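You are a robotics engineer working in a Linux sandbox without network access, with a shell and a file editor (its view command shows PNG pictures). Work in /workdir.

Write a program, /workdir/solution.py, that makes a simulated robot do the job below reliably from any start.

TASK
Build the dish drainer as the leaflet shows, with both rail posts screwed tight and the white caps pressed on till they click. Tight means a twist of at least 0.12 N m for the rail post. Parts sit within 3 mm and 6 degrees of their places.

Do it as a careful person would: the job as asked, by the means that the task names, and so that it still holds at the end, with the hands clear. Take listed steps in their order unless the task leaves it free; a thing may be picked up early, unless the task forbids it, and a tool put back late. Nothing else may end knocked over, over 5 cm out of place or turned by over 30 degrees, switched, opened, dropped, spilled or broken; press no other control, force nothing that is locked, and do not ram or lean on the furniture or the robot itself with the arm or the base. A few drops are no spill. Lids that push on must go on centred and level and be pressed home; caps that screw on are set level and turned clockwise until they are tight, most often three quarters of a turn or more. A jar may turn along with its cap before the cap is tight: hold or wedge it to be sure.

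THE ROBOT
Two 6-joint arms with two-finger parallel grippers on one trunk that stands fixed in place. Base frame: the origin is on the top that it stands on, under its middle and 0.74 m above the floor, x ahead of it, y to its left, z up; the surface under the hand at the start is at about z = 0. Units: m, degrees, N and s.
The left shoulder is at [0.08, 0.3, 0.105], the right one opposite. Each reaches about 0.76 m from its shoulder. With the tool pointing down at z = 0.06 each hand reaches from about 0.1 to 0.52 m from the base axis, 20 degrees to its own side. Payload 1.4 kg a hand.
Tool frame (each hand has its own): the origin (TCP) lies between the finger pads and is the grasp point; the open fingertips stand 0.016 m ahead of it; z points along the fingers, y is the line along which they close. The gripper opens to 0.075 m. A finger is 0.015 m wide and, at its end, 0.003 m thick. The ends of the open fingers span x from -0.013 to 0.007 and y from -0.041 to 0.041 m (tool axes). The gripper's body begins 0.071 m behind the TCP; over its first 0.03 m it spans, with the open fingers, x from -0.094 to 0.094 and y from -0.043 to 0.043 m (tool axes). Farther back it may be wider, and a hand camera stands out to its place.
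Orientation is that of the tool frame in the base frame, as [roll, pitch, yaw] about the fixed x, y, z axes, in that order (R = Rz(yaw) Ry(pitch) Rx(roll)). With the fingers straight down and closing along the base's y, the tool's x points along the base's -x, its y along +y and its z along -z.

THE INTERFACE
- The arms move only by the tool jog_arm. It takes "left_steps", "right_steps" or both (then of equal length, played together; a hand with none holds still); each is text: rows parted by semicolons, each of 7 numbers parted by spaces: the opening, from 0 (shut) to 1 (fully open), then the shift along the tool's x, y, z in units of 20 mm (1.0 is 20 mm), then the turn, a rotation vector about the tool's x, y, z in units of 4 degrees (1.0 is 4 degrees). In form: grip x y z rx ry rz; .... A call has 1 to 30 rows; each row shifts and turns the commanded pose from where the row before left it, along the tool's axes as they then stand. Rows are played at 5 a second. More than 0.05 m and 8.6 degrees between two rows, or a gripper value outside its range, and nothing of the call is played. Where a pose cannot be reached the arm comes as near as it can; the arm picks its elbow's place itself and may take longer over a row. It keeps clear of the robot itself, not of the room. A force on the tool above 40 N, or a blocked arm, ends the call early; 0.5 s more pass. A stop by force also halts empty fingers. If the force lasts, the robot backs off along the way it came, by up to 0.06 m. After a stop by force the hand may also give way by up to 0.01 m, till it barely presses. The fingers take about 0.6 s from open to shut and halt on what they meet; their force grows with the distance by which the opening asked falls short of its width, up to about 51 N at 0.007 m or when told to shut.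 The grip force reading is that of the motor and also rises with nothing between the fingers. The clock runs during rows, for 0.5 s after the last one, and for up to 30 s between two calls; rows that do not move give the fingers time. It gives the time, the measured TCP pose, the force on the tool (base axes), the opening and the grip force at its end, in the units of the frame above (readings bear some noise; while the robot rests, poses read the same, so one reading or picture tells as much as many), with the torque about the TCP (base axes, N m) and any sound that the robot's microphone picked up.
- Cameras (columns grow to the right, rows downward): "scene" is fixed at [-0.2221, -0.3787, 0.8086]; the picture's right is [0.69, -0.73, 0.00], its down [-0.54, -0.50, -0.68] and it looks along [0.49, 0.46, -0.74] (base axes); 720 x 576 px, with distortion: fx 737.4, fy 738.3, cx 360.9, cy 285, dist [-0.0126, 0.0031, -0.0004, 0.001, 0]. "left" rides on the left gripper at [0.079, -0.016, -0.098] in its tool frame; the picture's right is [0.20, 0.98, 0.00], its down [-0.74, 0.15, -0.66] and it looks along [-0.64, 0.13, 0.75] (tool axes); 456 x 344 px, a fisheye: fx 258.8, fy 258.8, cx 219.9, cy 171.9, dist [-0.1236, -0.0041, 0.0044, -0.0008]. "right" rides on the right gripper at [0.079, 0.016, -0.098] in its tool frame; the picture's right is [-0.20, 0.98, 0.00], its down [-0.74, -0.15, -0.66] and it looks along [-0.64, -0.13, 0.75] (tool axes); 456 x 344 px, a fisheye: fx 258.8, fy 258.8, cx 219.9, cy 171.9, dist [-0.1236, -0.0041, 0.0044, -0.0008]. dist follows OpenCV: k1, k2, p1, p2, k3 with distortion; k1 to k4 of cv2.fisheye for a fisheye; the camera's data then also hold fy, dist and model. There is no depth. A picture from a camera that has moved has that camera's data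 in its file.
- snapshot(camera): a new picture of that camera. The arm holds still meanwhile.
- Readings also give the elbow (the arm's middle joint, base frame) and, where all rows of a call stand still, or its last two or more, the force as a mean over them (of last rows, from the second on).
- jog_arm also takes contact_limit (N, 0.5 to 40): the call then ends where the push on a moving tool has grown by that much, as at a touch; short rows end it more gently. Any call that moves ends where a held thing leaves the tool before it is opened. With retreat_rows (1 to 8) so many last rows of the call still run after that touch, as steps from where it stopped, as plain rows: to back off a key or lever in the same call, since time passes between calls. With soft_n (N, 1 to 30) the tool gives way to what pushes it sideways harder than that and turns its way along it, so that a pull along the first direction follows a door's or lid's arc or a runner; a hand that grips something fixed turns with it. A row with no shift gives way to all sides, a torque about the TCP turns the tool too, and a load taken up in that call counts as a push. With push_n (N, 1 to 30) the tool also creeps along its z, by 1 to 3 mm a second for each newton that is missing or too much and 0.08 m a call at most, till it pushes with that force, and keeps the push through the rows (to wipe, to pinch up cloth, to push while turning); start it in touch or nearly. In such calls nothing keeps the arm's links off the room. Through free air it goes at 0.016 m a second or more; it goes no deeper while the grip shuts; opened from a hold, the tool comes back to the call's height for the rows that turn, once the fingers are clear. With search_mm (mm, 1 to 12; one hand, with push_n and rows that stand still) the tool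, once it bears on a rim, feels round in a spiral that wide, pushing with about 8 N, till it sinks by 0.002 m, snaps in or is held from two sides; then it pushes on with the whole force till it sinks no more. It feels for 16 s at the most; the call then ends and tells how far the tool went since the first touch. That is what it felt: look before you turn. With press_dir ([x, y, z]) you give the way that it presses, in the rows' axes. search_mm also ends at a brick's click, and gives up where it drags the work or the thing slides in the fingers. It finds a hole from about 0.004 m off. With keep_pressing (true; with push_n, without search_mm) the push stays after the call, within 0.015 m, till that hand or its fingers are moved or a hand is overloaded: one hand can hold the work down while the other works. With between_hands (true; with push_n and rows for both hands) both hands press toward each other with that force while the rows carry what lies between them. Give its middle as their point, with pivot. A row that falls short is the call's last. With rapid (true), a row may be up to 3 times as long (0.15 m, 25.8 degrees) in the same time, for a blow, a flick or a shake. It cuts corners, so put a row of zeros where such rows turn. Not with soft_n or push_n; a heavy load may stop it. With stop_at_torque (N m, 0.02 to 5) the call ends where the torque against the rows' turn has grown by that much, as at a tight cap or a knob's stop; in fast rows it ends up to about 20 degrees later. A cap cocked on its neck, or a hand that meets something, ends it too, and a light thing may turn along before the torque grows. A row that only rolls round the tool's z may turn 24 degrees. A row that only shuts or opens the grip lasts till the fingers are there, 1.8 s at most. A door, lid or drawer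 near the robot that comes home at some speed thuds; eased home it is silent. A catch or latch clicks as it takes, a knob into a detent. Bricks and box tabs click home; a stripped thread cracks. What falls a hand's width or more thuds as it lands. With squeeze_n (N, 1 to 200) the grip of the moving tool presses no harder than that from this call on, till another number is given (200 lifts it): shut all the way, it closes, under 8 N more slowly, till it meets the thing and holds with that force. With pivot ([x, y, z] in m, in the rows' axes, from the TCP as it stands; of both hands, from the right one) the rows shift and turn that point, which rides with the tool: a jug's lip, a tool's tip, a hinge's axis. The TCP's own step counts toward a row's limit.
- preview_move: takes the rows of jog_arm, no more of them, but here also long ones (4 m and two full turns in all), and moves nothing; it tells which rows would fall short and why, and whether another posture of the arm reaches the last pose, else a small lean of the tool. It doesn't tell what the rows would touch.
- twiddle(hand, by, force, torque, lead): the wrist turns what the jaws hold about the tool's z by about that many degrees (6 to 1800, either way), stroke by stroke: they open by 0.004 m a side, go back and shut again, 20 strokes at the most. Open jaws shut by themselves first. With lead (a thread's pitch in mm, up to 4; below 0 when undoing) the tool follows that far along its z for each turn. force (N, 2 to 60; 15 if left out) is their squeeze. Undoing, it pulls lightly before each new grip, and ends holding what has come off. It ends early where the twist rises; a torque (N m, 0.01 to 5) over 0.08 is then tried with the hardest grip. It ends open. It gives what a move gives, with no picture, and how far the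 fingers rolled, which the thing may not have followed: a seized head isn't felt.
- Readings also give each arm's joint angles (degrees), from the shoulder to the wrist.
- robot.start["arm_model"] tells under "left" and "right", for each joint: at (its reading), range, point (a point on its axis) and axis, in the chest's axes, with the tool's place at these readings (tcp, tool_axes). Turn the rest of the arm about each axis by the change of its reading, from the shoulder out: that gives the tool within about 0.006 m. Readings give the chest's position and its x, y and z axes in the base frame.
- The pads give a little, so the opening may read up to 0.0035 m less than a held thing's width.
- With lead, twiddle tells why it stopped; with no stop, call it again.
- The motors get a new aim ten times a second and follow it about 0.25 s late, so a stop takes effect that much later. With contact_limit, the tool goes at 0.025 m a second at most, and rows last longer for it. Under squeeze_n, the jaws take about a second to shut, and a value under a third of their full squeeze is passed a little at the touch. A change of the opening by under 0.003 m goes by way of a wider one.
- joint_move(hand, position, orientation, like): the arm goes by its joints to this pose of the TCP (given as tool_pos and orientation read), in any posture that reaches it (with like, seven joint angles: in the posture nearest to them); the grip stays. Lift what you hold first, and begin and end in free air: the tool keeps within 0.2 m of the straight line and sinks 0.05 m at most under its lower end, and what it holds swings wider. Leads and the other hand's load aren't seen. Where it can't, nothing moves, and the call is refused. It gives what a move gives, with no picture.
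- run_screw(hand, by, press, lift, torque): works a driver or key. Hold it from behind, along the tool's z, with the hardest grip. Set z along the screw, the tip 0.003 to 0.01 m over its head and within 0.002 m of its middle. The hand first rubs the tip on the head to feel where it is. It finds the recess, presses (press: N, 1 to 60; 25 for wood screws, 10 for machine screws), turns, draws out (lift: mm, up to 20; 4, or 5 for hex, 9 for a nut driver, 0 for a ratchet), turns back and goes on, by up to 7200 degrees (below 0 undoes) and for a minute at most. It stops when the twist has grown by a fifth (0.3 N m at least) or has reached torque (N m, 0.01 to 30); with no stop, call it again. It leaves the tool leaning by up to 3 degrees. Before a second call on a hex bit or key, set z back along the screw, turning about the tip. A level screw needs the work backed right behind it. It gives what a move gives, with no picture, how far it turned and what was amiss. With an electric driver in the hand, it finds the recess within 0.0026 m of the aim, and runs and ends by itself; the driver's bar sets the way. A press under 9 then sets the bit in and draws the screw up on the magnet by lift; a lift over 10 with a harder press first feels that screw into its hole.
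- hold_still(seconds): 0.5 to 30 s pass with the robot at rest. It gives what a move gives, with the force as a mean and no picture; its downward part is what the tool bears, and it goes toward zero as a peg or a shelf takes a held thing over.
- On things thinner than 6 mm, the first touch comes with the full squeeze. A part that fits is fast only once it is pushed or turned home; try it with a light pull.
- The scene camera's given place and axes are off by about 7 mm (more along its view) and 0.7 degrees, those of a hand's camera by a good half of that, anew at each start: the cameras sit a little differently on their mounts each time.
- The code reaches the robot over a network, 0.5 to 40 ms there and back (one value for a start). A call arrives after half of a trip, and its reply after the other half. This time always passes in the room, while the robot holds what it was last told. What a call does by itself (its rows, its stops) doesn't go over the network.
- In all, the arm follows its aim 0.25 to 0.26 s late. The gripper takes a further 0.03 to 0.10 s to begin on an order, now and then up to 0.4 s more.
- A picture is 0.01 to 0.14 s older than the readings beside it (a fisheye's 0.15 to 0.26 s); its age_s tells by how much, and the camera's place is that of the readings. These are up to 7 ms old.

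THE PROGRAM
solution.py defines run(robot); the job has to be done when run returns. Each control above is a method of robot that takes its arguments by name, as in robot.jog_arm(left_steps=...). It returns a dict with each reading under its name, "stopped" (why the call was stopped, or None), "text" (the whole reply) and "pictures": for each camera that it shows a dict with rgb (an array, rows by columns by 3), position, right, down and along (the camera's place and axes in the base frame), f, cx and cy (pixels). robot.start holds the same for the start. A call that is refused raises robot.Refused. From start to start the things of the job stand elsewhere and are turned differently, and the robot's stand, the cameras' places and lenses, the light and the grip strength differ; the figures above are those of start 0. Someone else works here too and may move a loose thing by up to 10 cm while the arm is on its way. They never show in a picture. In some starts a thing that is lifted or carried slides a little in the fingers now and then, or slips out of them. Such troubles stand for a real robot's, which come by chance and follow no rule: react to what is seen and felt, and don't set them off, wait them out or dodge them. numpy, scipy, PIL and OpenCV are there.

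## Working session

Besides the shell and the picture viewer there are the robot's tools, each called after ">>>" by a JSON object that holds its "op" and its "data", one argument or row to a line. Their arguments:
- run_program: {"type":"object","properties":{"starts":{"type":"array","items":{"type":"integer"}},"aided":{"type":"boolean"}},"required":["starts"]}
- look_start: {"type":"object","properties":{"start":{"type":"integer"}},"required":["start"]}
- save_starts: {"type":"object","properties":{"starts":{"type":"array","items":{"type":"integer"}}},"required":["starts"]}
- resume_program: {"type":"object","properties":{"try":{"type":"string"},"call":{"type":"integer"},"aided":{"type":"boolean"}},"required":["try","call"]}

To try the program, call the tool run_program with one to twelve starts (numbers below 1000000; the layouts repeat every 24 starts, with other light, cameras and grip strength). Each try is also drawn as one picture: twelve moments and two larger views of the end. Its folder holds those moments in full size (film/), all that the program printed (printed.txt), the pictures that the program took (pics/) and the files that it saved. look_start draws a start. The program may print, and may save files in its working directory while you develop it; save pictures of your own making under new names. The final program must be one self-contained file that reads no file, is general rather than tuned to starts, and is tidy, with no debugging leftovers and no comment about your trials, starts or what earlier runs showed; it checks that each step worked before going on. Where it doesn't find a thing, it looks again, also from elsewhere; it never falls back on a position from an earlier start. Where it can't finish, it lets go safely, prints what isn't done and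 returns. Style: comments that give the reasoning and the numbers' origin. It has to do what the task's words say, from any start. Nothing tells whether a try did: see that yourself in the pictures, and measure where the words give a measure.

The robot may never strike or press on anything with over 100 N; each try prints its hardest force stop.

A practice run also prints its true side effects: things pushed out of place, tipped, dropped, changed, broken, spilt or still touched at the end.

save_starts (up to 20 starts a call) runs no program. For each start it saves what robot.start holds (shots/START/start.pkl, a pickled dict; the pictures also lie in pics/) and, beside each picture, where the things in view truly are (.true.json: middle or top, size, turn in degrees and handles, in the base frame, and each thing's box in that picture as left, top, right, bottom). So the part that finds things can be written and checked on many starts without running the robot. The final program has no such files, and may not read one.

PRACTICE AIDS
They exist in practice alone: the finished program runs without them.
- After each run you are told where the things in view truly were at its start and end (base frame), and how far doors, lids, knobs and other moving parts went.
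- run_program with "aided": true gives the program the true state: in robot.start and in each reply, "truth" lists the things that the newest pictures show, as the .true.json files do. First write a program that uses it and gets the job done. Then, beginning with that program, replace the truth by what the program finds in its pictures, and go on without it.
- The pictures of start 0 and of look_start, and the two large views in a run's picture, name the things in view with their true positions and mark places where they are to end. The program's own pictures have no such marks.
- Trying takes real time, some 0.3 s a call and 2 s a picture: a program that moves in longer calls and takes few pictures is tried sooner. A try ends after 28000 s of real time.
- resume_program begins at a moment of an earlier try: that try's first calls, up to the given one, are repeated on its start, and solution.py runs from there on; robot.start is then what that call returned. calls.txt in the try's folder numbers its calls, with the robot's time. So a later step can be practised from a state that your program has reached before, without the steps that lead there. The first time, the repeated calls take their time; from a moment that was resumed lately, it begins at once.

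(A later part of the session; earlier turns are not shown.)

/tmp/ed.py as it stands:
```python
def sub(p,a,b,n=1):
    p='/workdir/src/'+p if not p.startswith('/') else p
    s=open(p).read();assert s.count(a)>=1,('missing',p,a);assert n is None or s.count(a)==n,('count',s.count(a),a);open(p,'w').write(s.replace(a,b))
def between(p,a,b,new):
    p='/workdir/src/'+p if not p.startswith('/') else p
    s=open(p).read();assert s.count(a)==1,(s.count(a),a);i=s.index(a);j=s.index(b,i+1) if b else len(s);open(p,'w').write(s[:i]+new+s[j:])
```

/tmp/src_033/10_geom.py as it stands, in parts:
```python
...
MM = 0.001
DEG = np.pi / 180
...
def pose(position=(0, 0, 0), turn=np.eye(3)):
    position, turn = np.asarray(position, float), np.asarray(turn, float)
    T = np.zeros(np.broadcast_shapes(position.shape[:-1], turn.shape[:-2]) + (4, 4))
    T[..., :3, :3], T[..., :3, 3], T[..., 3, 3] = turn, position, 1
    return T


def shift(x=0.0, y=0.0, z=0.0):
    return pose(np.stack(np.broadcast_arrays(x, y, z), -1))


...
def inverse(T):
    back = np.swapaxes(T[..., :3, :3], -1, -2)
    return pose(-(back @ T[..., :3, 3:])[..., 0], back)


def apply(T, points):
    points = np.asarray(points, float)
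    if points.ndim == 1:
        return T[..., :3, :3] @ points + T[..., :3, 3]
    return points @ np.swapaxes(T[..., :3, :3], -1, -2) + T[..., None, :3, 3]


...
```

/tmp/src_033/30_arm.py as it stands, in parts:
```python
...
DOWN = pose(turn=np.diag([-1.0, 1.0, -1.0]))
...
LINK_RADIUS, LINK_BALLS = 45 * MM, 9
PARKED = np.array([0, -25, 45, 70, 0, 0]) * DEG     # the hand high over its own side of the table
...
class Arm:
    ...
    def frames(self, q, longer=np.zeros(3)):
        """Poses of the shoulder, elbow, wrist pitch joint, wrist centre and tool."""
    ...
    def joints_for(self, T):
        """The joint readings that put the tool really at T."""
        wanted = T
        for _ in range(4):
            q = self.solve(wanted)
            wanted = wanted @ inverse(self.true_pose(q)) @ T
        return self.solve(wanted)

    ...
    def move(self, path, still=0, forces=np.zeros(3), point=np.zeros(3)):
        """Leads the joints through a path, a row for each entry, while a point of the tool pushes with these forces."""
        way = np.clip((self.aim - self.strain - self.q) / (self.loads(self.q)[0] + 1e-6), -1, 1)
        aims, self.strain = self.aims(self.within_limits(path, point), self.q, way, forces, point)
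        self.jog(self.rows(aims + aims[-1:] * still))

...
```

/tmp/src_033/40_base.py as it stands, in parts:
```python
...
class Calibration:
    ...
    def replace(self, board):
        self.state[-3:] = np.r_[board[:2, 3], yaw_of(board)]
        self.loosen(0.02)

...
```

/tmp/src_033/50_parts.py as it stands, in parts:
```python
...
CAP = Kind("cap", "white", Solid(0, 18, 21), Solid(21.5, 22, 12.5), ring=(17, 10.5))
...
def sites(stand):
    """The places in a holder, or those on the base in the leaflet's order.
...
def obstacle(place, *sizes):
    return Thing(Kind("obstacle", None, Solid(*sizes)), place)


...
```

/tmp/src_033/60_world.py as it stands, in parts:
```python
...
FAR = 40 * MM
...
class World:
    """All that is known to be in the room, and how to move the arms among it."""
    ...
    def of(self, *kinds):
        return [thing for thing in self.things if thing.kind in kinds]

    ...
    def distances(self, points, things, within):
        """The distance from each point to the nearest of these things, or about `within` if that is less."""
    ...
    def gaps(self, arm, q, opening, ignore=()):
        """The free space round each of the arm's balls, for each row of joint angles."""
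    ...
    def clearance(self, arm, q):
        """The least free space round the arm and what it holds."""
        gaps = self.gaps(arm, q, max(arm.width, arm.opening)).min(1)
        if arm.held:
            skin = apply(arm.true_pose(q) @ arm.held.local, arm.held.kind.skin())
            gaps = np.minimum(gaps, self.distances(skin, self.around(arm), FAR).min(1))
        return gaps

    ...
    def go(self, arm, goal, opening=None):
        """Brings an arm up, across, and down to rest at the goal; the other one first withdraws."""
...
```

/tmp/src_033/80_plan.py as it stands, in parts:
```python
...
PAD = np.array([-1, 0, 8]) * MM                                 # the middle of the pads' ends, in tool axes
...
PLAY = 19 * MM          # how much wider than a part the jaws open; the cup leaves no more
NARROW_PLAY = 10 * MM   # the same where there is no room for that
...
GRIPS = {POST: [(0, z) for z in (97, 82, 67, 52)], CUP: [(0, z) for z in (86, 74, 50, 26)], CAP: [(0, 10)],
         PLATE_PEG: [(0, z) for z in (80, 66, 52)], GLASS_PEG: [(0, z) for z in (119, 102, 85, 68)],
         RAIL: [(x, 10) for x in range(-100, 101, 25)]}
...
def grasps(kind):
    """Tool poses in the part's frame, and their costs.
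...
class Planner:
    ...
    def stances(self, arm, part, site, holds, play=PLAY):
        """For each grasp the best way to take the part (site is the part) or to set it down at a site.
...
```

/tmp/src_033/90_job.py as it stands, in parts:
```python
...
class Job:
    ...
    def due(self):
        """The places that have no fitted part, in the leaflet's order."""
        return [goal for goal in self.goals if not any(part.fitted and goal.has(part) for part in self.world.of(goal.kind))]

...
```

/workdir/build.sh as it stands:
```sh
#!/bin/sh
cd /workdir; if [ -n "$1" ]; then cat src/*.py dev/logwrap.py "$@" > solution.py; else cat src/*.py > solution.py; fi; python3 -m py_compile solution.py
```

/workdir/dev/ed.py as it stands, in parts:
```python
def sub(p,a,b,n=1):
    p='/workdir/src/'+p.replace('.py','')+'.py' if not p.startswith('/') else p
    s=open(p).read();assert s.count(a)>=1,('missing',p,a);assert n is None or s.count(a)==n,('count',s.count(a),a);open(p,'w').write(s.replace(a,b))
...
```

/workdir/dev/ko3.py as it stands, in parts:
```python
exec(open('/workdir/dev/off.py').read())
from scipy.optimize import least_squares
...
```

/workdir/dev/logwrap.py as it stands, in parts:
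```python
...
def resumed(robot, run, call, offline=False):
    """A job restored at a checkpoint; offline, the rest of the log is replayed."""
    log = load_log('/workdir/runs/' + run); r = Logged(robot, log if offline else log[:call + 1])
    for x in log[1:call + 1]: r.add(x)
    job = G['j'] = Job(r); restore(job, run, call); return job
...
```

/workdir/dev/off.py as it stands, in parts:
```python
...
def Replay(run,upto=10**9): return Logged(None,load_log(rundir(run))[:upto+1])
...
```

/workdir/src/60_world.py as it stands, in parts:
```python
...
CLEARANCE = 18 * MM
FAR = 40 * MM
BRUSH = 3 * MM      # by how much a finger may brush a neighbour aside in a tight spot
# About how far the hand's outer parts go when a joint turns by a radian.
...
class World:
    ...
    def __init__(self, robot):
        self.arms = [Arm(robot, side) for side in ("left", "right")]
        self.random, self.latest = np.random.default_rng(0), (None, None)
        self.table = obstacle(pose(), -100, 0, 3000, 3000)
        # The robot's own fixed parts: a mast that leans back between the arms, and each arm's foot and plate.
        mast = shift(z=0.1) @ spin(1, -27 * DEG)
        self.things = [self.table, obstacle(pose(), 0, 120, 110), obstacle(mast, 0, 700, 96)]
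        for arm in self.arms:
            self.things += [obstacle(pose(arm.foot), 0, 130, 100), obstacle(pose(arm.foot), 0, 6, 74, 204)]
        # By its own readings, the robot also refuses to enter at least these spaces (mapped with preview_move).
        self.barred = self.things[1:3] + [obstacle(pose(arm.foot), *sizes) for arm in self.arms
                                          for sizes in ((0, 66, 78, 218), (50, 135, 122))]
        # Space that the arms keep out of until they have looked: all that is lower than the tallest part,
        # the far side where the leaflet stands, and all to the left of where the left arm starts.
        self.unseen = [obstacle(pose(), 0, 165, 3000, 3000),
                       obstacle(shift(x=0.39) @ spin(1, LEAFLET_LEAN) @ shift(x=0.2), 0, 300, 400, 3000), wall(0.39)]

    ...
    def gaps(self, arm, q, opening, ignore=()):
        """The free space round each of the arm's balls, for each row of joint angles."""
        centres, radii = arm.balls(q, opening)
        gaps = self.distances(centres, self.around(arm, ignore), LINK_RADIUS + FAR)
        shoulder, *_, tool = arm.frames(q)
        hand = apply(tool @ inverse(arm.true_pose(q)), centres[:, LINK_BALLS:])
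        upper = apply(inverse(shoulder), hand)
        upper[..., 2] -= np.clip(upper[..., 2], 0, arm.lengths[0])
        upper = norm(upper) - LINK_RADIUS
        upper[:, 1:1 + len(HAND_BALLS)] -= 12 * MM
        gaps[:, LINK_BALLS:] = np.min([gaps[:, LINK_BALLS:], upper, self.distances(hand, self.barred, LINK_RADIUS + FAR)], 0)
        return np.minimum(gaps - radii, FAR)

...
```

>>> {"op": "run_program", "data": {
  "starts": [0],
  "aided": true
}}

```text
start 0: the program ran to its end; ended at 4 s after 2 calls; force stops 0; side effects: dd peg6 is still touched; picture: runs/035_start0/film.png
truly, at the start (base frame, m): drainer base middle [0.385, 0.076, 0.014], turned -91.0 degrees; plate peg middle [0.253, 0.38, 0.054], turned -83.0 degrees; plate peg middle [0.298, 0.385, 0.054], turned -83.0 degrees; plate peg middle [0.343, 0.391, 0.054], turned -83.0 degrees; plate peg middle [0.387, 0.397, 0.054], turned -83.0 degrees; plate peg middle [0.432, 0.403, 0.054], turned -83.0 degrees; plate peg middle [0.26, 0.326, 0.054], turned -83.0 degrees; plate peg middle [0.305, 0.332, 0.054], turned -83.0 degrees; plate peg middle [0.349, 0.338, 0.054], turned -83.0 degrees; plate peg middle [0.394, 0.343, 0.054], turned -83.0 degrees; plate peg middle [0.439, 0.349, 0.054], turned -83.0 degrees; glass peg middle [0.34, -0.137, 0.074], turned -110.0 degrees; glass peg middle [0.387, -0.154, 0.074], turned -110.0 degrees; glass peg middle [0.434, -0.171, 0.074], turned -110.0 degrees; cloth rail middle [0.245, 0.108, 0.008], turned -92.0 degrees; cutlery cup middle [0.045, -0.093, 0.05], turned 99.0 degrees
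truly, at the end (base frame, m): drainer base middle [0.385, 0.076, 0.014], turned -91.0 degrees; plate peg middle [0.153, 0.361, 0.054], turned -77.0 degrees; plate peg middle [0.197, 0.371, 0.053], turned -77.0 degrees; plate peg middle [0.241, 0.381, 0.054], turned -77.0 degrees; plate peg middle [0.285, 0.392, 0.054], turned -77.0 degrees; plate peg middle [0.329, 0.402, 0.054], turned -77.0 degrees; plate peg middle [0.166, 0.308, 0.054], turned -77.0 degrees; plate peg middle [0.198, 0.324, 0.053], turned -65.0 degrees; plate peg middle [0.257, 0.333, 0.054], turned -82.0 degrees; plate peg middle [0.296, 0.339, 0.054], turned -77.0 degrees; plate peg middle [0.34, 0.349, 0.054], turned -77.0 degrees; glass peg middle [0.34, -0.137, 0.074], turned -110.0 degrees; glass peg middle [0.387, -0.154, 0.074], turned -110.0 degrees; glass peg middle [0.434, -0.171, 0.074], turned -110.0 degrees; cloth rail middle [0.245, 0.108, 0.008], turned -92.0 degrees; cutlery cup middle [0.045, -0.093, 0.05], turned 99.0 degrees
```

```bash
cd /workdir && cat runs/035_start0/out.txt | cut -c1-130
```

```text
Traceback (most recent call last):
  File "solution.py", line 2468, in run
    try: main(Logged(robot, load_log('/workdir/runs/' + RESUME[0])[:RESUME[1] + 1] if RESUME else ()))
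         ~~~~^^^^^^^^^^^^^^^^^^^^^^^^^^^^^^^^^^^^^^^^^^^^^^^^^^^^^^^^^^^^^^^^^^^^^^^^^^^^^^^^^^^^^^^^^
  File "solution.py", line 2511, in main
    a.move(np.linspace(a.q, up, 16)[1:], still=2); a.move(np.linspace(up, lo, 8)[1:], still=2); trace(a.read[:3, 3] * 1000, gap(a.
    ~~~~~~^^^^^^^^^^^^^^^^^^^^^^^^^^^^^^^^^^^^^^^
  File "solution.py", line 493, in move
    self.jog(self.rows(aims + aims[-1:] * still))
    ~~~~~~~~^^^^^^^^^^^^^^^^^^^^^^^^^^^^^^^^^^^^^
  File "solution.py", line 459, in jog
    raise Setback(f"the {self.side} arm was held up ({reply['stopped'] or 'out of reach'})")
<run_path>.Setback: the left arm was held up (out of reach)
real 3 cpu 1
```

```bash
cd /workdir && python3 - <<'E'
s=open('dev/p4.py').read()
s=s.replace("a.move(np.linspace(a.q, up, 16)[1:], still=2);","a.move(np.linspace(a.q, PARKED, 11)[1:], still=2); w.unseen = [obstacle(shift(.35, .36), 0, 110, 240, 120)]; w.barred = w.things[1:3]; w.go(a, up, .008);")
open('dev/p4.py','w').write(s)
E
./build.sh dev/p4.py
```

```text
(no output)
```

>>> {"op": "run_program", "data": {
  "starts": [0],
  "aided": true
}}

```text
start 0: the program ran to its end; ended at 10 s after 3 calls; force stops 0; side effects: none; picture: runs/036_start0/film.png
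truly, at the start (base frame, m): drainer base middle [0.385, 0.076, 0.014], turned -91.0 degrees; plate peg middle [0.253, 0.38, 0.054], turned -83.0 degrees; plate peg middle [0.298, 0.385, 0.054], turned -83.0 degrees; plate peg middle [0.343, 0.391, 0.054], turned -83.0 degrees; plate peg middle [0.387, 0.397, 0.054], turned -83.0 degrees; plate peg middle [0.432, 0.403, 0.054], turned -83.0 degrees; plate peg middle [0.26, 0.326, 0.054], turned -83.0 degrees; plate peg middle [0.305, 0.332, 0.054], turned -83.0 degrees; plate peg middle [0.349, 0.338, 0.054], turned -83.0 degrees; plate peg middle [0.394, 0.343, 0.054], turned -83.0 degrees; plate peg middle [0.439, 0.349, 0.054], turned -83.0 degrees; glass peg middle [0.34, -0.137, 0.074], turned -110.0 degrees; glass peg middle [0.387, -0.154, 0.074], turned -110.0 degrees; glass peg middle [0.434, -0.171, 0.074], turned -110.0 degrees; cloth rail middle [0.245, 0.108, 0.008], turned -92.0 degrees; cutlery cup middle [0.045, -0.093, 0.05], turned 99.0 degrees
truly, at the end (base frame, m): drainer base middle [0.385, 0.076, 0.014], turned -91.0 degrees; plate peg middle [0.253, 0.38, 0.054], turned -83.0 degrees; plate peg middle [0.298, 0.385, 0.054], turned -83.0 degrees; plate peg middle [0.343, 0.391, 0.054], turned -83.0 degrees; plate peg middle [0.387, 0.397, 0.054], turned -83.0 degrees; plate peg middle [0.432, 0.403, 0.054], turned -83.0 degrees; plate peg middle [0.26, 0.326, 0.054], turned -83.0 degrees; plate peg middle [0.305, 0.332, 0.054], turned -83.0 degrees; plate peg middle [0.349, 0.338, 0.054], turned -83.0 degrees; plate peg middle [0.394, 0.343, 0.054], turned -83.0 degrees; plate peg middle [0.439, 0.349, 0.054], turned -83.0 degrees; cloth rail middle [0.245, 0.108, 0.008], turned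 -92.0 degrees; cutlery cup middle [0.045, -0.093, 0.05], turned 99.0 degrees; peg cap middle [0.166, 0.056, 0.011], turned 66.0 degrees; peg cap middle [0.112, 0.006, 0.011], turned 4.0 degrees; peg cap middle [0.213, -0.116, 0.011], turned -115.0 degrees
```

```bash
cd /workdir && cat runs/036_start0/out.txt | cut -c1-130
```

```text
Traceback (most recent call last):
  File "solution.py", line 2468, in run
    try: main(Logged(robot, load_log('/workdir/runs/' + RESUME[0])[:RESUME[1] + 1] if RESUME else ()))
         ~~~~^^^^^^^^^^^^^^^^^^^^^^^^^^^^^^^^^^^^^^^^^^^^^^^^^^^^^^^^^^^^^^^^^^^^^^^^^^^^^^^^^^^^^^^^^
  File "solution.py", line 2511, in main
    a.move(np.linspace(a.q, PARKED, 11)[1:], still=2); w.unseen = [obstacle(shift(.35, .36), 0, 110, 240, 120)]; w.barred = w.thin
                                                                                                                                  
  File "solution.py", line 1141, in go
    arm.move(self.paced(arm, *join(self.route(arm, path[-1]), (path[::-1], gaps[::-1]))), still=2)
                                   ~~~~~~~~~~^^^^^^^^^^^^^^^
  File "solution.py", line 1098, in route
    raise Setback(f"there is no room for the {arm.side} hand")
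<run_path>.Setback: there is no room for the left hand
real 6 cpu 1
```

```bash
cd /workdir && python3 - <<'E'
exec(open('/workdir/dev/off.py').read())
w=World(Replay('036_start0',0));a=w.arms[0];J=lambda *x:np.array(x)*DEG
up=J(4, 2.1, 135.4, 85.5, -13.1, 52.9);mid=J(4,-8,120,85.5,-13,53)
w.unseen=[];a.width=a.opening=.008
P=np.r_[np.linspace(PARKED,mid,8),np.linspace(mid,up,5)];print(np.c_[a.frames(P)[-1][:,:3,3]*1000,w.clearance(a,P)*1000].round())
s=open('dev/p4.py').read()
s=s.replace("w.unseen = [obstacle(shift(.35, .36), 0, 110, 240, 120)]; w.barred = w.things[1:3]; w.go(a, up, .008);","mid = J(4,-8,120,85.5,-13,53); a.move(np.r_[np.linspace(PARKED, mid, 14), np.linspace(mid, up, 8)], still=2);")
open('dev/p4.py','w').write(s)
E
./build.sh dev/p4.py
```

```text
[[236. 300. 551.  40.]
 [282. 291. 481.  40.]
 [309. 283. 407.  40.]
 [317. 274. 333.  40.]
 [307. 266. 265.  40.]
 [283. 257. 205.  40.]
 [248. 248. 156.  40.]
 [204. 238. 120.  40.]
 [204. 238. 120.  40.]
 [187. 237. 106.  40.]
 [169. 236.  94.  36.]
 [150. 234.  86.  23.]
 [129. 233.  80.   9.]]
```

>>> {"op": "run_program", "data": {
  "starts": [0],
  "aided": true
}}

```text
start 0: the program ran to its end; ended at 26 s after 68 calls; force stops 0; side effects: none; picture: runs/037_start0/film.png
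truly, at the start (base frame, m): drainer base middle [0.385, 0.076, 0.014], turned -91.0 degrees; plate peg middle [0.253, 0.38, 0.054], turned -83.0 degrees; plate peg middle [0.298, 0.385, 0.054], turned -83.0 degrees; plate peg middle [0.343, 0.391, 0.054], turned -83.0 degrees; plate peg middle [0.387, 0.397, 0.054], turned -83.0 degrees; plate peg middle [0.432, 0.403, 0.054], turned -83.0 degrees; plate peg middle [0.26, 0.326, 0.054], turned -83.0 degrees; plate peg middle [0.305, 0.332, 0.054], turned -83.0 degrees; plate peg middle [0.349, 0.338, 0.054], turned -83.0 degrees; plate peg middle [0.394, 0.343, 0.054], turned -83.0 degrees; plate peg middle [0.439, 0.349, 0.054], turned -83.0 degrees; glass peg middle [0.34, -0.137, 0.074], turned -110.0 degrees; glass peg middle [0.387, -0.154, 0.074], turned -110.0 degrees; glass peg middle [0.434, -0.171, 0.074], turned -110.0 degrees; cloth rail middle [0.245, 0.108, 0.008], turned -92.0 degrees; cutlery cup middle [0.045, -0.093, 0.05], turned 99.0 degrees
truly, at the end (base frame, m): drainer base middle [0.385, 0.076, 0.014], turned -91.0 degrees; plate peg middle [0.252, 0.385, 0.054], turned -84.0 degrees; plate peg middle [0.297, 0.39, 0.054], turned -84.0 degrees; plate peg middle [0.342, 0.394, 0.054], turned -84.0 degrees; plate peg middle [0.387, 0.399, 0.054], turned -84.0 degrees; plate peg middle [0.431, 0.404, 0.054], turned -84.0 degrees; plate peg middle [0.261, 0.337, 0.054], turned -82.0 degrees; plate peg middle [0.295, 0.342, 0.054], turned -73.0 degrees; plate peg middle [0.351, 0.345, 0.054], turned -83.0 degrees; plate peg middle [0.392, 0.345, 0.054], turned -84.0 degrees; plate peg middle [0.437, 0.35, 0.054], turned -84.0 degrees; glass peg middle [0.34, -0.137, 0.074], turned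 -110.0 degrees; glass peg middle [0.387, -0.154, 0.074], turned -110.0 degrees; glass peg middle [0.434, -0.171, 0.074], turned -110.0 degrees; cloth rail middle [0.245, 0.108, 0.008], turned -92.0 degrees; cutlery cup middle [0.045, -0.093, 0.05], turned 99.0 degrees
```

```bash
cd /workdir && cat runs/037_start0/out.txt | cut -c1-110 | sed 's/the arm would meet the robot.s body; //'
```

```text
[4] [126.9 231.7  30.9] 51.80
[6] opening 0.01 51.70 51.90
[7] 3 [1. 0. 0.] 54.70 
[8] 3 [0. 1. 0.] 51.70 
[9] 3 [0. 0. 1.] 51.10 
[10] 3 [-1. -0. -0.] 48.80 
[11] 3 [-0. -1. -0.] 51.70 
[12] 3 [0.7 0.  0.7] 53.30 
[13] 10 [1. 0. 0.] 61.50 
[14] 10 [0. 1. 0.] 51.70 
[15] 10 [0. 0. 1.] 50.30 
[16] 10 [-1. -0. -0.] 42.10 
[17] 10 [-0. -1. -0.] 52.00 
[18] 10 [0.7 0.  0.7] 57.50 
[19] 30 [1. 0. 0.] 81.20 
[20] 30 [0. 1. 0.] 51.70 
[21] 30 [0. 0. 1.] 53.00 
[22] 30 [-1. -0. -0.] 23.50 row 1: short by 0.021 m and 0.0 degrees; no c
[23] 30 [-0. -1. -0.] 57.50 
[24] 30 [0.7 0.  0.7] 71.70 
[26] opening 0.03 43.10 43.00
[27] 3 [1. 0. 0.] 46.10 
[28] 3 [0. 1. 0.] 43.10 
[29] 3 [0. 0. 1.] 42.70 
[30] 3 [-1. -0. -0.] 40.20 
[31] 3 [-0. -1. -0.] 43.10 
[32] 3 [0.7 0.  0.7] 44.90 
[33] 10 [1. 0. 0.] 53.00 
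[34] 10 [0. 1. 0.] 43.10 
[35] 10 [0. 0. 1.] 42.50 row 1: short by 0.01 m and 0.0 degrees; no clear
[36] 10 [-1. -0. -0.] 33.30 row 1: short by 0.01 m and 0.0 degrees; no cl
[37] 10 [-0. -1. -0.] 43.10 
[38] 10 [0.7 0.  0.7] 49.40 
[39] 30 [1. 0. 0.] 72.80 
[40] 30 [0. 1. 0.] 43.10 
[41] 30 [0. 0. 1.] 47.60 row 1: short by 0.031 m and 0.0 degrees; another
[42] 30 [-1. -0. -0.] 14.40 row 1: short by 0.03 m and 0.0 degrees; no cl
[43] 30 [-0. -1. -0.] 47.20 
[44] 30 [0.7 0.  0.7] 64.70 
[46] opening 0.05 36.90 36.90
[47] 3 [1. 0. 0.] 39.90 
[48] 3 [0. 1. 0.] 36.90 
[49] 3 [0. 0. 1.] 36.80 
[50] 3 [-1. -0. -0.] 33.90 
[51] 3 [-0. -1. -0.] 36.90 
[52] 3 [0.7 0.  0.7] 38.90 
[53] 10 [1. 0. 0.] 46.90 
[54] 10 [0. 1. 0.] 36.90 
[55] 10 [0. 0. 1.] 37.50 
[56] 10 [-1. -0. -0.] 26.90 
[57] 10 [-0. -1. -0.] 36.90 
[58] 10 [0.7 0.  0.7] 44.00 
[59] 30 [1. 0. 0.] 66.80 
[60] 30 [0. 1. 0.] 36.90 
[61] 30 [0. 0. 1.] 44.90 
[62] 30 [-1. -0. -0.] 7.20 
[63] 30 [-0. -1. -0.] 39.60 
[64] 30 [0.7 0.  0.7] 60.50 
[65] [0, 0, 8] [128.6 231.6  34.6] 36.70
[66] [8, 0, 0] [134.5 231.9  38.1] 42.70
[67] [8, 0, 0] [143.4 232.4  36.7] 51.50
[68] [8, 0, 8] [151.7 232.6  44.7] 60.60
real 44 cpu 1
```

```bash
cd /workdir && cat dev/ed.py dev/pl.py && python3 - <<'E'
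exec(open('dev/ed.py').read())
sub('60_world','''        # By its own readings, the robot also refuses to enter at least these spaces (mapped with preview_move).
        self.barred = self.things[1:3] + [obstacle(pose(arm.foot), *sizes) for arm in self.arms
                                          for sizes in ((0, 66, 78, 218), (50, 135, 122))]
''','''        # The robot refuses to aim a hand, as it reads it, within GUARD of these cores (mapped with preview_move).
        self.cores = [obstacle(pose(), 30, 45, 20)] + [obstacle(pose(arm.foot), *sizes) for arm in self.arms
                                                       for sizes in ((41, 41, 6, 152), (94, 106, 34))]
''')
sub('60_world','''        gaps[:, LINK_BALLS:] = np.min([gaps[:, LINK_BALLS:], upper, self.distances(hand, self.barred, LINK_RADIUS + FAR)], 0)
''','''        guard = self.distances(hand, self.cores, GUARD + LINK_RADIUS + FAR) - GUARD
        gaps[:, LINK_BALLS:] = np.min([gaps[:, LINK_BALLS:], upper, guard], 0)
''')
sub('60_world','''FAR = 40 * MM
''','''FAR, GUARD = 40 * MM, 44 * MM
''')
E
cat > /tmp/c1.py <<'E'
exec(open('/workdir/dev/off.py').read())
import io,contextlib
def job_at(run,call):
    with contextlib.redirect_stdout(io.StringIO()): j=resumed(None,run,call)
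    j.goals=sites(j.survey.base);return j
if __name__=='__main__':
  for run in('033_start116','033_start92'):
    call=max(int(f.split('_')[-1][:-4]) for f in glob.glob(f'runs/{run}/state_*'))
    j=job_at(run,call);w=j.world;g=j.due()[0];parts=[p for p in w.of(CAP) if not p.fitted];print(run,call,[p.middle*1000 for p in parts])
    holds,lik=grasps(CAP)
    for a in w.arms:
        T=pose(parts[0].middle)@DOWN;print(a.side,'read-true',(a.frames(a.joints_for(T))[-1]-T)[:3,3]*1000)
        for play in(PLAY,NARROW_PLAY):
            c,pl,_=j.planner.stances(a,parts[0],parts[0],holds,play)
            print(play,[(round(np.arctan2(h[0,2],-h[2,2])/DEG),round(apply(h,PAD)[0]*1000),round(float(x),1)) for h,x in zip(holds,c) if np.isfinite(x)])
E
python3 /tmp/c1.py
```

```text
def sub(p,a,b,n=1):
    p='/workdir/src/'+p.replace('.py','')+'.py' if not p.startswith('/') else p
    s=open(p).read();assert s.count(a)>=1,('missing',p,a);assert n is None or s.count(a)==n,('count',s.count(a),a);open(p,'w').write(s.replace(a,b))
def between(p,a,b,new):
    p='/workdir/src/'+p.replace('.py','')+'.py' if not p.startswith('/') else p
    s=open(p).read();assert s.count(a)==1,(s.count(a),a);i=s.index(a);j=s.index(b,i+1) if b else len(s);open(p,'w').write(s[:i]+new+s[j:])
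exec(open('/workdir/dev/off.py').read());exec(open('/workdir/dev/bel.py').read())
def show_plan(job,kind):
    w=job.world;g=[s for s in sites(job.survey.base) if s.kind is kind and not any(p.fitted and s.has(p) for p in w.of(kind))][0];t=time.time()
    try: c=job.planner.choose([p for p in w.of(kind) if not p.fitted],g)
    except Setback as e: print(e);return
    print(c.arm.side,'pitch',np.arctan2(c.hold[0,2],-c.hold[2,2])/DEG,apply(c.hold,PAD)*1000,'cost',job.planner.cost,'slant',None if c.place is None else (c.place@c.hold)[2,1],c.site is g,c.site.middle*1000,time.time()-t);return c
def who(w,arm,q,opening,lim=.02,ignore=()):
    centres,radii=arm.balls(q[None],opening);out=[]
    for t in w.around(arm,ignore):
        g=w.distances(centres,[t],0.1)[0]-radii
        if g.min()<lim: out.append((t.kind.name,*map(int,t.middle*1000),'ball',int(g.argmin()),round(float(g.min())*1000,1)))
        if arm.held:
            sk=apply(arm.true_pose(q)@arm.held.local,arm.held.kind.skin());d=w.distances(sk,[t],0.1).min()
            if d<lim: out.append(('held vs',t.kind.name,*map(int,t.middle*1000),round(float(d)*1000,1)))
    g=w.gaps(arm,q[None],opening,ignore)[0];out.append(('least',int(g.argmin()),round(float(g.min())*1000,1)))
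    return out
033_start116 854 [array([113.08, 203.18,   8.84])]
left read-true [-6.14  8.1   1.47]
0.019 []
0.01 [(-6, 0, 19.7), (2, 0, 26.4)]
right read-true [-8.6  -3.05  7.44]
0.019 []
0.01 []
033_start92 963 [array([112.14, 202.17,   8.74])]
left read-true [-4.94  7.76  0.72]
0.019 []
0.01 [(-6, 0, 19.0), (2, 0, 27.5)]
right read-true [-8.42 -2.55  7.39]
0.019 []
0.01 []
```

```bash
cd /workdir && cat > /tmp/c2.py <<'E'
__name__='x'
exec(open('/tmp/c1.py').read())
GRIPS[CAP]=[(x,10) for x in(0,-6,6)]
run='033_start116';j=job_at(run,854);w=j.world;g=j.due()[0];parts=[p for p in w.of(CAP) if not p.fitted];part=parts[0]
holds,lik=grasps(CAP)
for a in w.arms:
    for play in(PLAY,NARROW_PLAY):
        c,pl,_=j.planner.stances(a,part,part,holds,play)
        for h,x,p in zip(holds,c,pl):
            if np.isfinite(x):
                T=p@h;o=[]
                for z in (0,.025,.05):
                    q=a.joints_for(shift(z=z)@T);gp=w.gaps(a,q[None],CAP.width+play)[0];o+=[(int(gp[:30].argmin()),round(float(gp[:30].min()*1000))),(int(gp[30:].argmin()+30),round(float(gp[30:].min()*1000)))]
                print(a.side,play,round(np.arctan2(h[0,2],-h[2,2])/DEG),'cap at tool x',round(apply(inverse(h),CAP.middle)[0]*1000),round(x,1),(a.joints_for(T)/DEG).round(),o)
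print(a.limits.T/DEG)
E
python3 /tmp/c2.py
```

```text
left 0.019 -14 cap at tool x 5 4.2 [-38.  -8. 142.  61.  -7.  23.] [(25, 10), (30, 2), (25, 13), (31, 3), (12, 20), (31, 7)]
left 0.019 -6 cap at tool x 5 5.6 [-42. -17. 146.  59.  -4.  28.] [(29, 6), (30, 2), (21, 12), (31, 4), (21, 19), (31, 7)]
left 0.01 -6 cap at tool x -1 19.7 [-55.  -6. 140.  65.   6.  43.] [(21, 20), (61, -3), (21, 22), (31, -2), (21, 27), (62, 0)]
left 0.01 2 cap at tool x -1 26.4 [-61. -12. 143.  64.  11.  48.] [(21, 12), (62, -3), (21, 14), (65, -1), (21, 21), (62, 0)]
left 0.01 -14 cap at tool x 5 5.8 [-38.  -8. 142.  61.  -7.  23.] [(25, 10), (30, 2), (25, 13), (31, 2), (12, 20), (31, 6)]
left 0.01 -6 cap at tool x 5 4.9 [-54.  -5. 139.  65.   7.  42.] [(8, 18), (61, -3), (21, 26), (31, 4), (21, 31), (62, 6)]
left 0.01 2 cap at tool x 5 5.3 [-60. -12. 142.  63.  11.  46.] [(21, 16), (62, -3), (21, 18), (65, 5), (21, 25), (62, 5)]
left 0.01 10 cap at tool x 5 9.4 [-67. -17. 145.  62.  16.  52.] [(21, 8), (62, -3), (21, 10), (69, 4), (21, 18), (62, 6)]
right 0.01 34 cap at tool x -5 22.9 [78. 40. 76. 42. 29. 52.] [(9, 11), (39, -4), (9, 18), (30, -1), (9, 18), (30, 5)]
right 0.01 42 cap at tool x -5 25.8 [73. 42. 78. 37. 41. 36.] [(9, 11), (62, -5), (9, 27), (30, -4), (29, 33), (30, 5)]
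right 0.01 50 cap at tool x -4 26.1 [71. 37. 90. 22. 46. 32.] [(9, -1), (62, -5), (9, 16), (30, -4), (9, 33), (30, 5)]
right 0.01 -30 cap at tool x 4 10.6 [  71.   34.   98.   23.   26. -105.] [(12, 4), (61, -3), (25, 16), (62, 1), (25, 16), (62, 4)]
right 0.01 -22 cap at tool x 4 8.9 [ 72.  38.  86.  37.  23. -93.] [(25, 10), (61, -3), (25, 10), (31, 0), (12, 14), (62, 8)]
right 0.01 -14 cap at tool x 5 9.4 [ 75.  37.  85.  40.  14. -95.] [(25, 21), (61, -3), (12, 21), (31, 0), (9, 23), (62, 8)]
right 0.01 -6 cap at tool x 5 9.1 [ 78.  37.  83.  43.   5. -98.] [(9, 12), (61, -3), (9, 12), (31, 1), (9, 11), (31, 7)]
right 0.01 2 cap at tool x 5 23.4 [ 79.  39.  77.  47.  -0. -88.] [(21, 22), (62, -3), (9, 25), (31, -2), (9, 22), (31, 5)]
[[-148.    -88.     25.77  -88.    -70.   -118.  ]
 [ 173.    118.    175.     88.     70.    118.  ]]
```

```bash
cd /workdir && sed -i 's/(0,-6,6)/(0,-4,4)/' /tmp/c2.py && python3 /tmp/c2.py | cut -c1-90; sed -n 1,140p src/75_survey.py
```

```text
left 0.019 -6 cap at tool x 3 6.6 [-42. -17. 146.  59.  -4.  28.] [(29, 6), (30, 2), (21, 
left 0.01 -6 cap at tool x -1 19.7 [-55.  -6. 140.  65.   6.  43.] [(21, 20), (61, -3), (2
left 0.01 2 cap at tool x -1 26.4 [-61. -12. 143.  64.  11.  48.] [(21, 12), (62, -3), (21
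left 0.01 -14 cap at tool x 3 10.8 [-39.  -8. 142.  62.  -7.  24.] [(29, 11), (30, 2), (25
left 0.01 -6 cap at tool x 3 7.0 [-55.  -6. 139.  65.   7.  42.] [(8, 19), (61, -3), (21, 
left 0.01 2 cap at tool x 3 8.5 [-60. -12. 142.  63.  11.  47.] [(21, 15), (62, -3), (21, 
left 0.01 10 cap at tool x 3 16.2 [-67. -17. 145.  63.  16.  53.] [(21, 6), (62, -3), (21,
right 0.01 34 cap at tool x -4 25.6 [80. 32. 92. 26. 26. 66.] [(9, -1), (31, -5), (9, 3), 
right 0.01 -30 cap at tool x 2 18.3 [  71.   34.   98.   23.   26. -105.] [(12, 5), (61, -
right 0.01 -22 cap at tool x 2 15.1 [ 72.  38.  86.  37.  22. -93.] [(25, 12), (61, -3), (
right 0.01 -14 cap at tool x 3 16.1 [ 75.  37.  85.  40.  14. -95.] [(9, 21), (61, -3), (9
right 0.01 -6 cap at tool x 3 15.6 [ 78.  37.  83.  43.   5. -98.] [(9, 12), (61, -3), (9,
[[-148.    -88.     25.77  -88.    -70.   -118.  ]
 [ 173.    118.    175.     88.     70.    118.  ]]


# ---------------------------------------------------------------- taking stock

# The share of a thing's outline that has to show for it to count as still there, and as newly found.
STILL_THERE, FOUND = 0.45, 0.65
# The merit with which a fallen part is believed at once, and when all of the table has been looked at.
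SURE, LIKELY = 0.93, 0.68
# What tells a lying part's ends apart (mm along and above its axis): the post's stud, the cup's last holes.
DARK_SPOTS = {POST: (-7, 0), CUP: (78, 28)}
CLUTTER_HEIGHT = 60 * MM    # the parts of other jobs that stand within reach measure up to 55 mm in the pictures
STOCK = {LONG_HOLDER: 1, SHORT_HOLDER: 1, RAIL: 1, CUP: 1, CAP: 3, POST: 2, GLASS_PEG: 3, PLATE_PEG: 10}


class Survey:
    """Finds the things of the job and keeps track of them."""

    def __init__(self, world, eyes):
        self.world, self.eyes, self.base = world, eyes, None
        self.cells = grid(*[np.arange(low + 0.06, high, 0.04) for low, high in WORK_AREA], [0.0])
        self.cells[::2, 2] = CUP.high
        # What has to be looked for, what has just been found, and where the jaws have shut on nothing.
        self.doubted, self.vouched, self.missed = [], [], []
        # What does not belong to the job: as obstacles, and as a map for each colour of what may be taken for a part.
        self.clutter, self.background = [], {}

    def first_look(self):
        world, eyes = self.world, self.eyes
        for arm in world.arms:
            arm.move(np.linspace(arm.q, PARKED, 11)[1:])
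        if not any(eyes.calibrate(eyes.tour(self.cells, count)) for count in (10, 6)):
            raise Setback("the base is nowhere to be seen")
        self.base = self.base or world.add(Thing(BASE, eyes.calibration.board))
        for arm in world.arms:
            if not any(eyes.calibrate(eyes.tour(apply(self.base.pose, HOLES), 4, arm=arm)) > 1 for _ in range(2)):
                raise Setback(f"the {arm.side} camera does not make out the base")
        self.base.put(eyes.calibration.board)
        eyes.balance()
        views = eyes.views
        if not world.of(LEAFLET):
            self.find_leaflet(views)
        if not self.take_stock(views, SURE):
            views = views + eyes.tour(self.cells, 12)
            self.take_stock(views, LIKELY)
        self.find_clutter(views)
        # A wall runs along the table's left side, beyond the left arm's plate and beyond all that is on the table.
        edge = max(thing.skin[:, 1].max() for thing in world.things if thing.kind.colour)
        world.unseen = [wall(max(0.44, edge + 0.02))]
        return True

    def find_leaflet(self, views):
        """The leaflet stands somewhere close behind the base, as a tent."""
        x, y = self.base.pose[:2, 3]
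        leaflet = self.world.add(Thing(LEAFLET, shift(x + 0.14, y) @ spin(1, LEAFLET_LEAN)))
        for search in ((0.07, 0.25), 0.03, 0.01):
            place, support = self.eyes.fit(leaflet, views, search)
            leaflet.put(place)
        trace('leaflet', place[:3, 3], yaw_of(place) / DEG, support)
        self.world.add(obstacle(place @ shift(z=LEAFLET.high) @ spin(1, -2 * LEAFLET_LEAN), -297, -8, 2, 410))

    def find_clutter(self, views):
        """Whatever else stands on the table becomes an obstacle: blobs that no picture sees the bare table through."""
        solid = self.eyes.top_view({view: self.eyes.likeness(view, "anything") for view in views}, CLUTTER_HEIGHT / 2) > 0.7
        cells = grid(*[low + CELL * np.arange(count) for low, count in zip(WORK_AREA[:, 0], solid.shape)], [0.0])
        foreign = self.world.distances(cells, self.world.of(BASE, *STOCK), FAR).reshape(solid.shape) > 30 * MM
        foreign &= len(self.world.of(*STOCK)) == sum(STOCK.values())    # else a missing part might pass for foreign
        for kind in (POST, RAIL, CUP, CAP):
            shown = self.eyes.top_view({view: self.eyes.novelty(view, kind.colour) for view in views}, kind.half[1])
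            self.background[kind.colour] = cv2.dilate(ramp(shown, 0.45, 0.65), np.ones((5, 5))) * foreign
        depth = distance_transform_edt(np.pad(solid, 1))[1:-1, 1:-1] * CELL
        rods = self.world.of(*RODS)
        bulky = [thing for thing in self.world.things if thing not in (self.world.table, *rods)]
        while depth.max() > 12 * MM:
            i, j = np.unravel_index(depth.argmax(), depth.shape)
            place, radius = shift(*(WORK_AREA[:, 0] + np.array([i, j]) * CELL)), min(depth[i, j], 0.04)
            cv2.circle(depth, (int(j), int(i)), int(1.7 * radius / CELL), 0.0, -1)
            # A blob near a known thing is only its shadow, which is narrow for a rod.
            column = place[:3, 3] + np.outer([0.005, 0.03, 0.06], EZ)
            if self.world.distances(column, bulky, 0.05).min() > 0.04 and self.world.distances(column, rods, 0.05).min() > 0.018:
                self.clutter.append(self.world.add(obstacle(place, 0, CLUTTER_HEIGHT / MM, 2 * radius / MM)))

    def take_stock(self, views, needed):
        """Enters what the pictures show of the job's things; tells whether all of them are known then."""
        world = self.world
        for kind, count in STOCK.items():
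            while len(world.of(kind)) < count:
                thing = self.find_fallen(kind, views, needed) if kind in RODS else self.find(kind, views)
                if not thing:
                    break
                world.add(thing)
                if kind in SLOTS:
                    self.fill(thing, views)
        return all(len(world.of(kind)) >= count for kind, count in STOCK.items())

    def fill(self, holder, views):
        """Enters the parts that show in a holder, trying it both ways round."""
        world, trials = self.world, []
        for place in holder.pose @ spin(2, np.array([0, np.pi])):
            holder.put(place)
            parts = [Thing(site.kind, site.pose, holder) for site in sites(holder)]
            world.things += parts
            holder.put(self.eyes.fit(holder, views, 4 * MM)[0])
            trials.append((np.nan_to_num([self.eyes.fit(part, views, 2 * MM)[1] for part in parts]), parts, holder.pose))
            del world.things[-len(parts):]
            trace('  holder', holder.pose[:2, 3] * 1000, yaw_of(holder.pose) / DEG, trials[-1][0])
        supports, parts, place = max(trials, key=lambda trial: trial[0].sum())
        holder.put(place)
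        world.things += [part for part, support in zip(parts, supports) if support > 0.3]

    def find(self, kind, views):
        """A thing of this kind that stands on the table as it should and that the world does not yet hold, or None."""
        eyes, images = self.eyes, {view: self.eyes.likeness(view, kind.colour) for view in views}
        # The pegs in a holder hide much of its outline.
        best = 0.3 if kind in SLOTS else FOUND, None
        for score, guess in eyes.guesses(kind, pose(), images, 1 if kind in SLOTS else 6):
            thing = Thing(kind, guess)
            for search in (8 * MM if kind.round else 20 * MM, 2 * MM):
                place, support = eyes.fit(thing, views, search)
                thing.put(place)
            if support > best[0]:
                trace('  guess', kind.name, score, support, thing.middle * 1000, place[:3, 2])
                best = support, thing
            if best[1] and best[0] + score > 1.1:
                break
        return best[1]

    def find_fallen(self, kind, views, needed):
        """A part that has fallen on the table, on something low, across its edge or into a hole; or None.

        A place's merit is the share of the outline that shows there, plus most of how well it stands out on the map.
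        """
        world, eyes, found = self.world, self.eyes, [(0, None)]
        images = {view: eyes.novelty(view, kind.colour) for view in views}

        def fitted(place, search, spread=LEVEL):
            place, support = eyes.fit(Thing(kind, place), views, search, spread)
            overlap = -world.distances(apply(place, kind.skin()), world.things, FAR).min()
            return np.nan_to_num(support) - ramp(overlap, 3 * MM, 30 * MM), place

        def best(fits):
```

```bash
cd /workdir && sed -n 140,290p src/75_survey.py
```

```text
        def best(fits):
            return max(fits, key=lambda each: each[0])

        for z, rest in product((0, BOARD[2] / 2, BOARD[2]), kind.rests()[:2]):
            for score, guess in eyes.guesses(kind, shift(z=z) @ rest, images, 2, self.background.get(kind.colour, 0.0)):
                # The map hardly tells which way a stubby part lies, nor which end of a post is which.
                middle, stubby = apply(guess, kind.middle), kind in (CUP, CAP) and abs(rest[2, 2]) < 0.5
                yaws = np.array(range(0, 180, 15) if stubby else [0, 180] if kind is POST else [0]) * DEG
                turned, wide = pose(middle) @ spin(2, yaws) @ pose(-middle) @ guess, max(kind.width / 3, 12 * MM)
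                place = best(fitted(world.settled(kind, rest, each), wide) for each in turned)[1]
                for search in (5 * MM, 2 * MM):
                    support, place = fitted(world.settled(kind, rest, place), search)
                if abs((apply(place, kind.middle) - middle)[2]) > 10 * MM:
                    support, place = -1, best(fitted(each, wide) for each in turned[:1 if stubby else 2])[1]
                # It may also rest on something that the world does not hold, which the pictures then have to show clearly.
                if kind is not CAP and support < 0.8:
                    propped, askew = fitted(fitted(fitted(place, 4 * MM, ASKEW)[1], 3 * MM, ASKEW)[1], 2 * MM)
                    support, place = best([(support, place), (propped - 0.1, askew)])
                trace('  fallen', '%.2f %.2f' % (score, support), z, int(rest[2, 2] * 1.5), apply(place, kind.middle) * 1000, place[:3, 2 if kind.round else 0])
                misses = sum(norm(spot - middle) < 25 * MM for spot in self.missed)
                found.append((support + 0.7 * score - 0.12 * misses, place))
        merit, place = best(found)
        if kind is CAP and merit:
            place = eyes.cap_posture(np.r_[apply(place, kind.middle)[:2], apply(place, kind.skin())[:, 2].min()], views)
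        elif kind in DARK_SPOTS and merit and abs(place[2, 2]) < 0.7:
            ends = [place, place @ kind.end_over_end]
            along, above = np.outer(DARK_SPOTS[kind], MM * EZ)
            place = ends[eyes.darker(apply(np.array(ends), along) + above, kind.width / 6, views)]
        # The cup is told by edges of any colour, which are more often met by chance.
        found = [(max(needed, 0.85 * (kind is CUP)), None),
                 (merit, merit and Thing(kind, place, sense=int(kind not in (PLATE_PEG, GLASS_PEG))))]
        for site in [site for stand in world.of(BASE, *SLOTS) for site in sites(stand) if site.kind is kind]:
            if not any(site.has(part) for part in world.of(kind)) and (kind is CUP or eyes.fit(site, views, 2 * MM)[1] > 0.3):
                place, support = self.standing(site, views) if kind.round else eyes.fit(site, views, 2 * MM)
                found.append((support + 0.3 if support > FOUND else 0, Thing(kind, place, site.parent)))
                trace('  in hole', kind.name, support, site.middle * 1000, place[:3, 2])
        return best(found)[1]

    def standing(self, part, views):
        """The pose of a part in a hole, and the share of its outline that shows there.

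        The holes are so wide that a peg may lean by about 8 degrees, and that the cup may jam at up to 30.
        """
        kind, (x, y, z) = part.kind, part.pose[:3, 3]
        fits, upright = [self.eyes.fit(part, views, 4 * MM, STANDING)], flat_pose(x, y, yaw_of(part.pose), z)
        rings = [circle(k * (7 if kind is CUP else 4) * DEG, max(6 * k, 1)) for k in range(5 if kind is CUP else 3)]
        with self.world.without(part):
            for lean in np.concatenate(rings) if fits[0][1] < 0.85 else []:
                rise = kind.half[0] * (np.sin(norm(lean)) - norm(part.pose[:2, 2]))
                fits.append(self.eyes.fit(Thing(kind, upright @ nudge(np.r_[0, 0, rise, lean])), views, 2 * MM, STANDING))
        return max(fits, key=lambda fit: np.nan_to_num(fit[1]) + 0.12 * (fit is fits[0]))

    def sight_base(self, view):
        """Takes the base's place anew from a close picture, since work on it pushes it about."""
        world, eyes, base = self.world, self.eyes, self.base
        standing = [thing for thing in world.things if thing.parent is base]
        empty = np.flatnonzero(world.distances(apply(base.pose, HOLES), standing, FAR) > 5 * MM)
        fits = [fit_board(view, base.pose, empty, lambda points: eyes.in_sight(view, points, [base]), reaches)
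                for reaches in ((4, 2.5, 1.5), (12, 8, 4, 2.5, 1.5))]
        place, information, hits = max(fits, key=lambda fit: fit[2].sum())
        if hits.sum() < max(10, 0.6 * len(hits)):
            trace('  base unseen', hits.sum(), len(hits))
            return 0 if len(hits) > 30 else np.nan
        eyes.calibration.update(view, place, information)
        trace('  base', hits.sum(), len(hits), eyes.calibration.surprise, (eyes.calibration.board - base.pose)[:2, 3] * 1000, yaw_of(inverse(base.pose) @ eyes.calibration.board) / DEG)
        base.put(eyes.calibration.board)
        return hits.mean()

    def sight(self, thing, views):
        """Takes a thing's place anew if it is about where it was; gives the share of its outline that shows there."""
        eyes, kind, holder = self.eyes, thing.kind, thing.parent
        if thing is self.base:
            return np.fmax.reduce([self.sight_base(view) for view in views])
        if holder:
            self.sight(holder, views)
        if kind in SLOTS:
            thing.put(flat_pose(*thing.pose[:2, 3], yaw_of(thing.pose)))
        expected = thing.pose
        if not kind.round:
            # The sides of a long thing look the same when it has been pushed along them.
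            place, support = eyes.fit(thing, views, (kind.half[0], 10 * MM), frame=expected)
        elif holder:
            place, support = self.standing(thing, views)
        else:
            place, support = eyes.fit(thing, views, 10 * MM)
        trace('  sight', kind.name, support, apply(place, kind.middle) * 1000, (place - expected)[:2, 3] * 1000, place[:2, 2] / DEG)
        thing.put(place if support > STILL_THERE else expected, holder)
        return support

    def review(self):
        """Checks from above that the loose things are still where they were, as someone else works here too."""
        loose = [thing for thing in self.world.things if thing.kind.colour and not thing.parent and thing.kind is not LEAFLET]
        views = self.eyes.tour(np.array([thing.middle for thing in loose]), 3)
        self.doubted += [thing for thing in loose if self.sight(thing, views) < STILL_THERE]
        self.resolve()
        return True

    def doubt(self, thing):
        """Breaks off a step because a close picture does not show a thing, unless others have just shown it there."""
        if thing not in self.vouched:
            self.doubted.append(thing)
            raise Setback(f"the {thing.kind.name} does not show where it was")

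    def lose(self, part):
        """Has a part looked for afresh, with no notion of how it lies."""
        part.put(part.pose)
        self.world.things.remove(part)
        self.doubted.append(part)

    def resolve(self):
        while self.doubted:
            self.locate(self.doubted[-1])
            self.doubted.pop()

    def tours(self, near):
        """Ever more pictures of the table, first close round a point and then of all of it."""
        views = []
        for radius, count in ((0.17, 4), (0.3, 5), (2, 10)):
            away = norm((self.cells - near)[:, :2])
            views = views + self.eyes.tour(self.cells[away < away.min() + radius], count, views)
            yield views

    def locate(self, thing):
        """Looks for a thing that may have been moved, or for a lost one, which is not in the world."""
        world, kind = self.world, thing.kind
        known, riders = thing in world.things, [each for each in world.things if each.parent is thing]
        trace('locate', kind.name, thing.middle * 1000)
        for count, views in enumerate(self.tours(thing.middle)):
            if thing.parent and self.sight(thing.parent, views) < STILL_THERE:
                return self.locate(thing.parent)
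            if known and self.sight(thing, views) > (STILL_THERE + FOUND) / 2:
                return self.vouched.append(thing)
            with world.without(thing, *riders, *self.clutter):
                upright = known and kind not in RODS and not count and thing.skin[:, 2].max() < kind.high + 3 * MM
                found = (self.find(kind, views) if upright or kind not in GRIPS
                         else self.find_fallen(kind, views, SURE if count < 2 else LIKELY))
            if found:
                place = found.pose
                self.vouched.append(thing)
                if kind not in GRIPS and place[:3, 0] @ thing.pose[:3, 0] < 0:
                    place = place @ spin(2, np.pi)
                if thing is self.base:
                    self.eyes.calibration.replace(place)
                thing.put(place, found.parent)
                thing.sense *= found.sense
                return None if known else world.things.append(thing)
        print(f"No {kind.name} is to be seen.")
        if known and kind in GRIPS:
            world.things.remove(thing)
```

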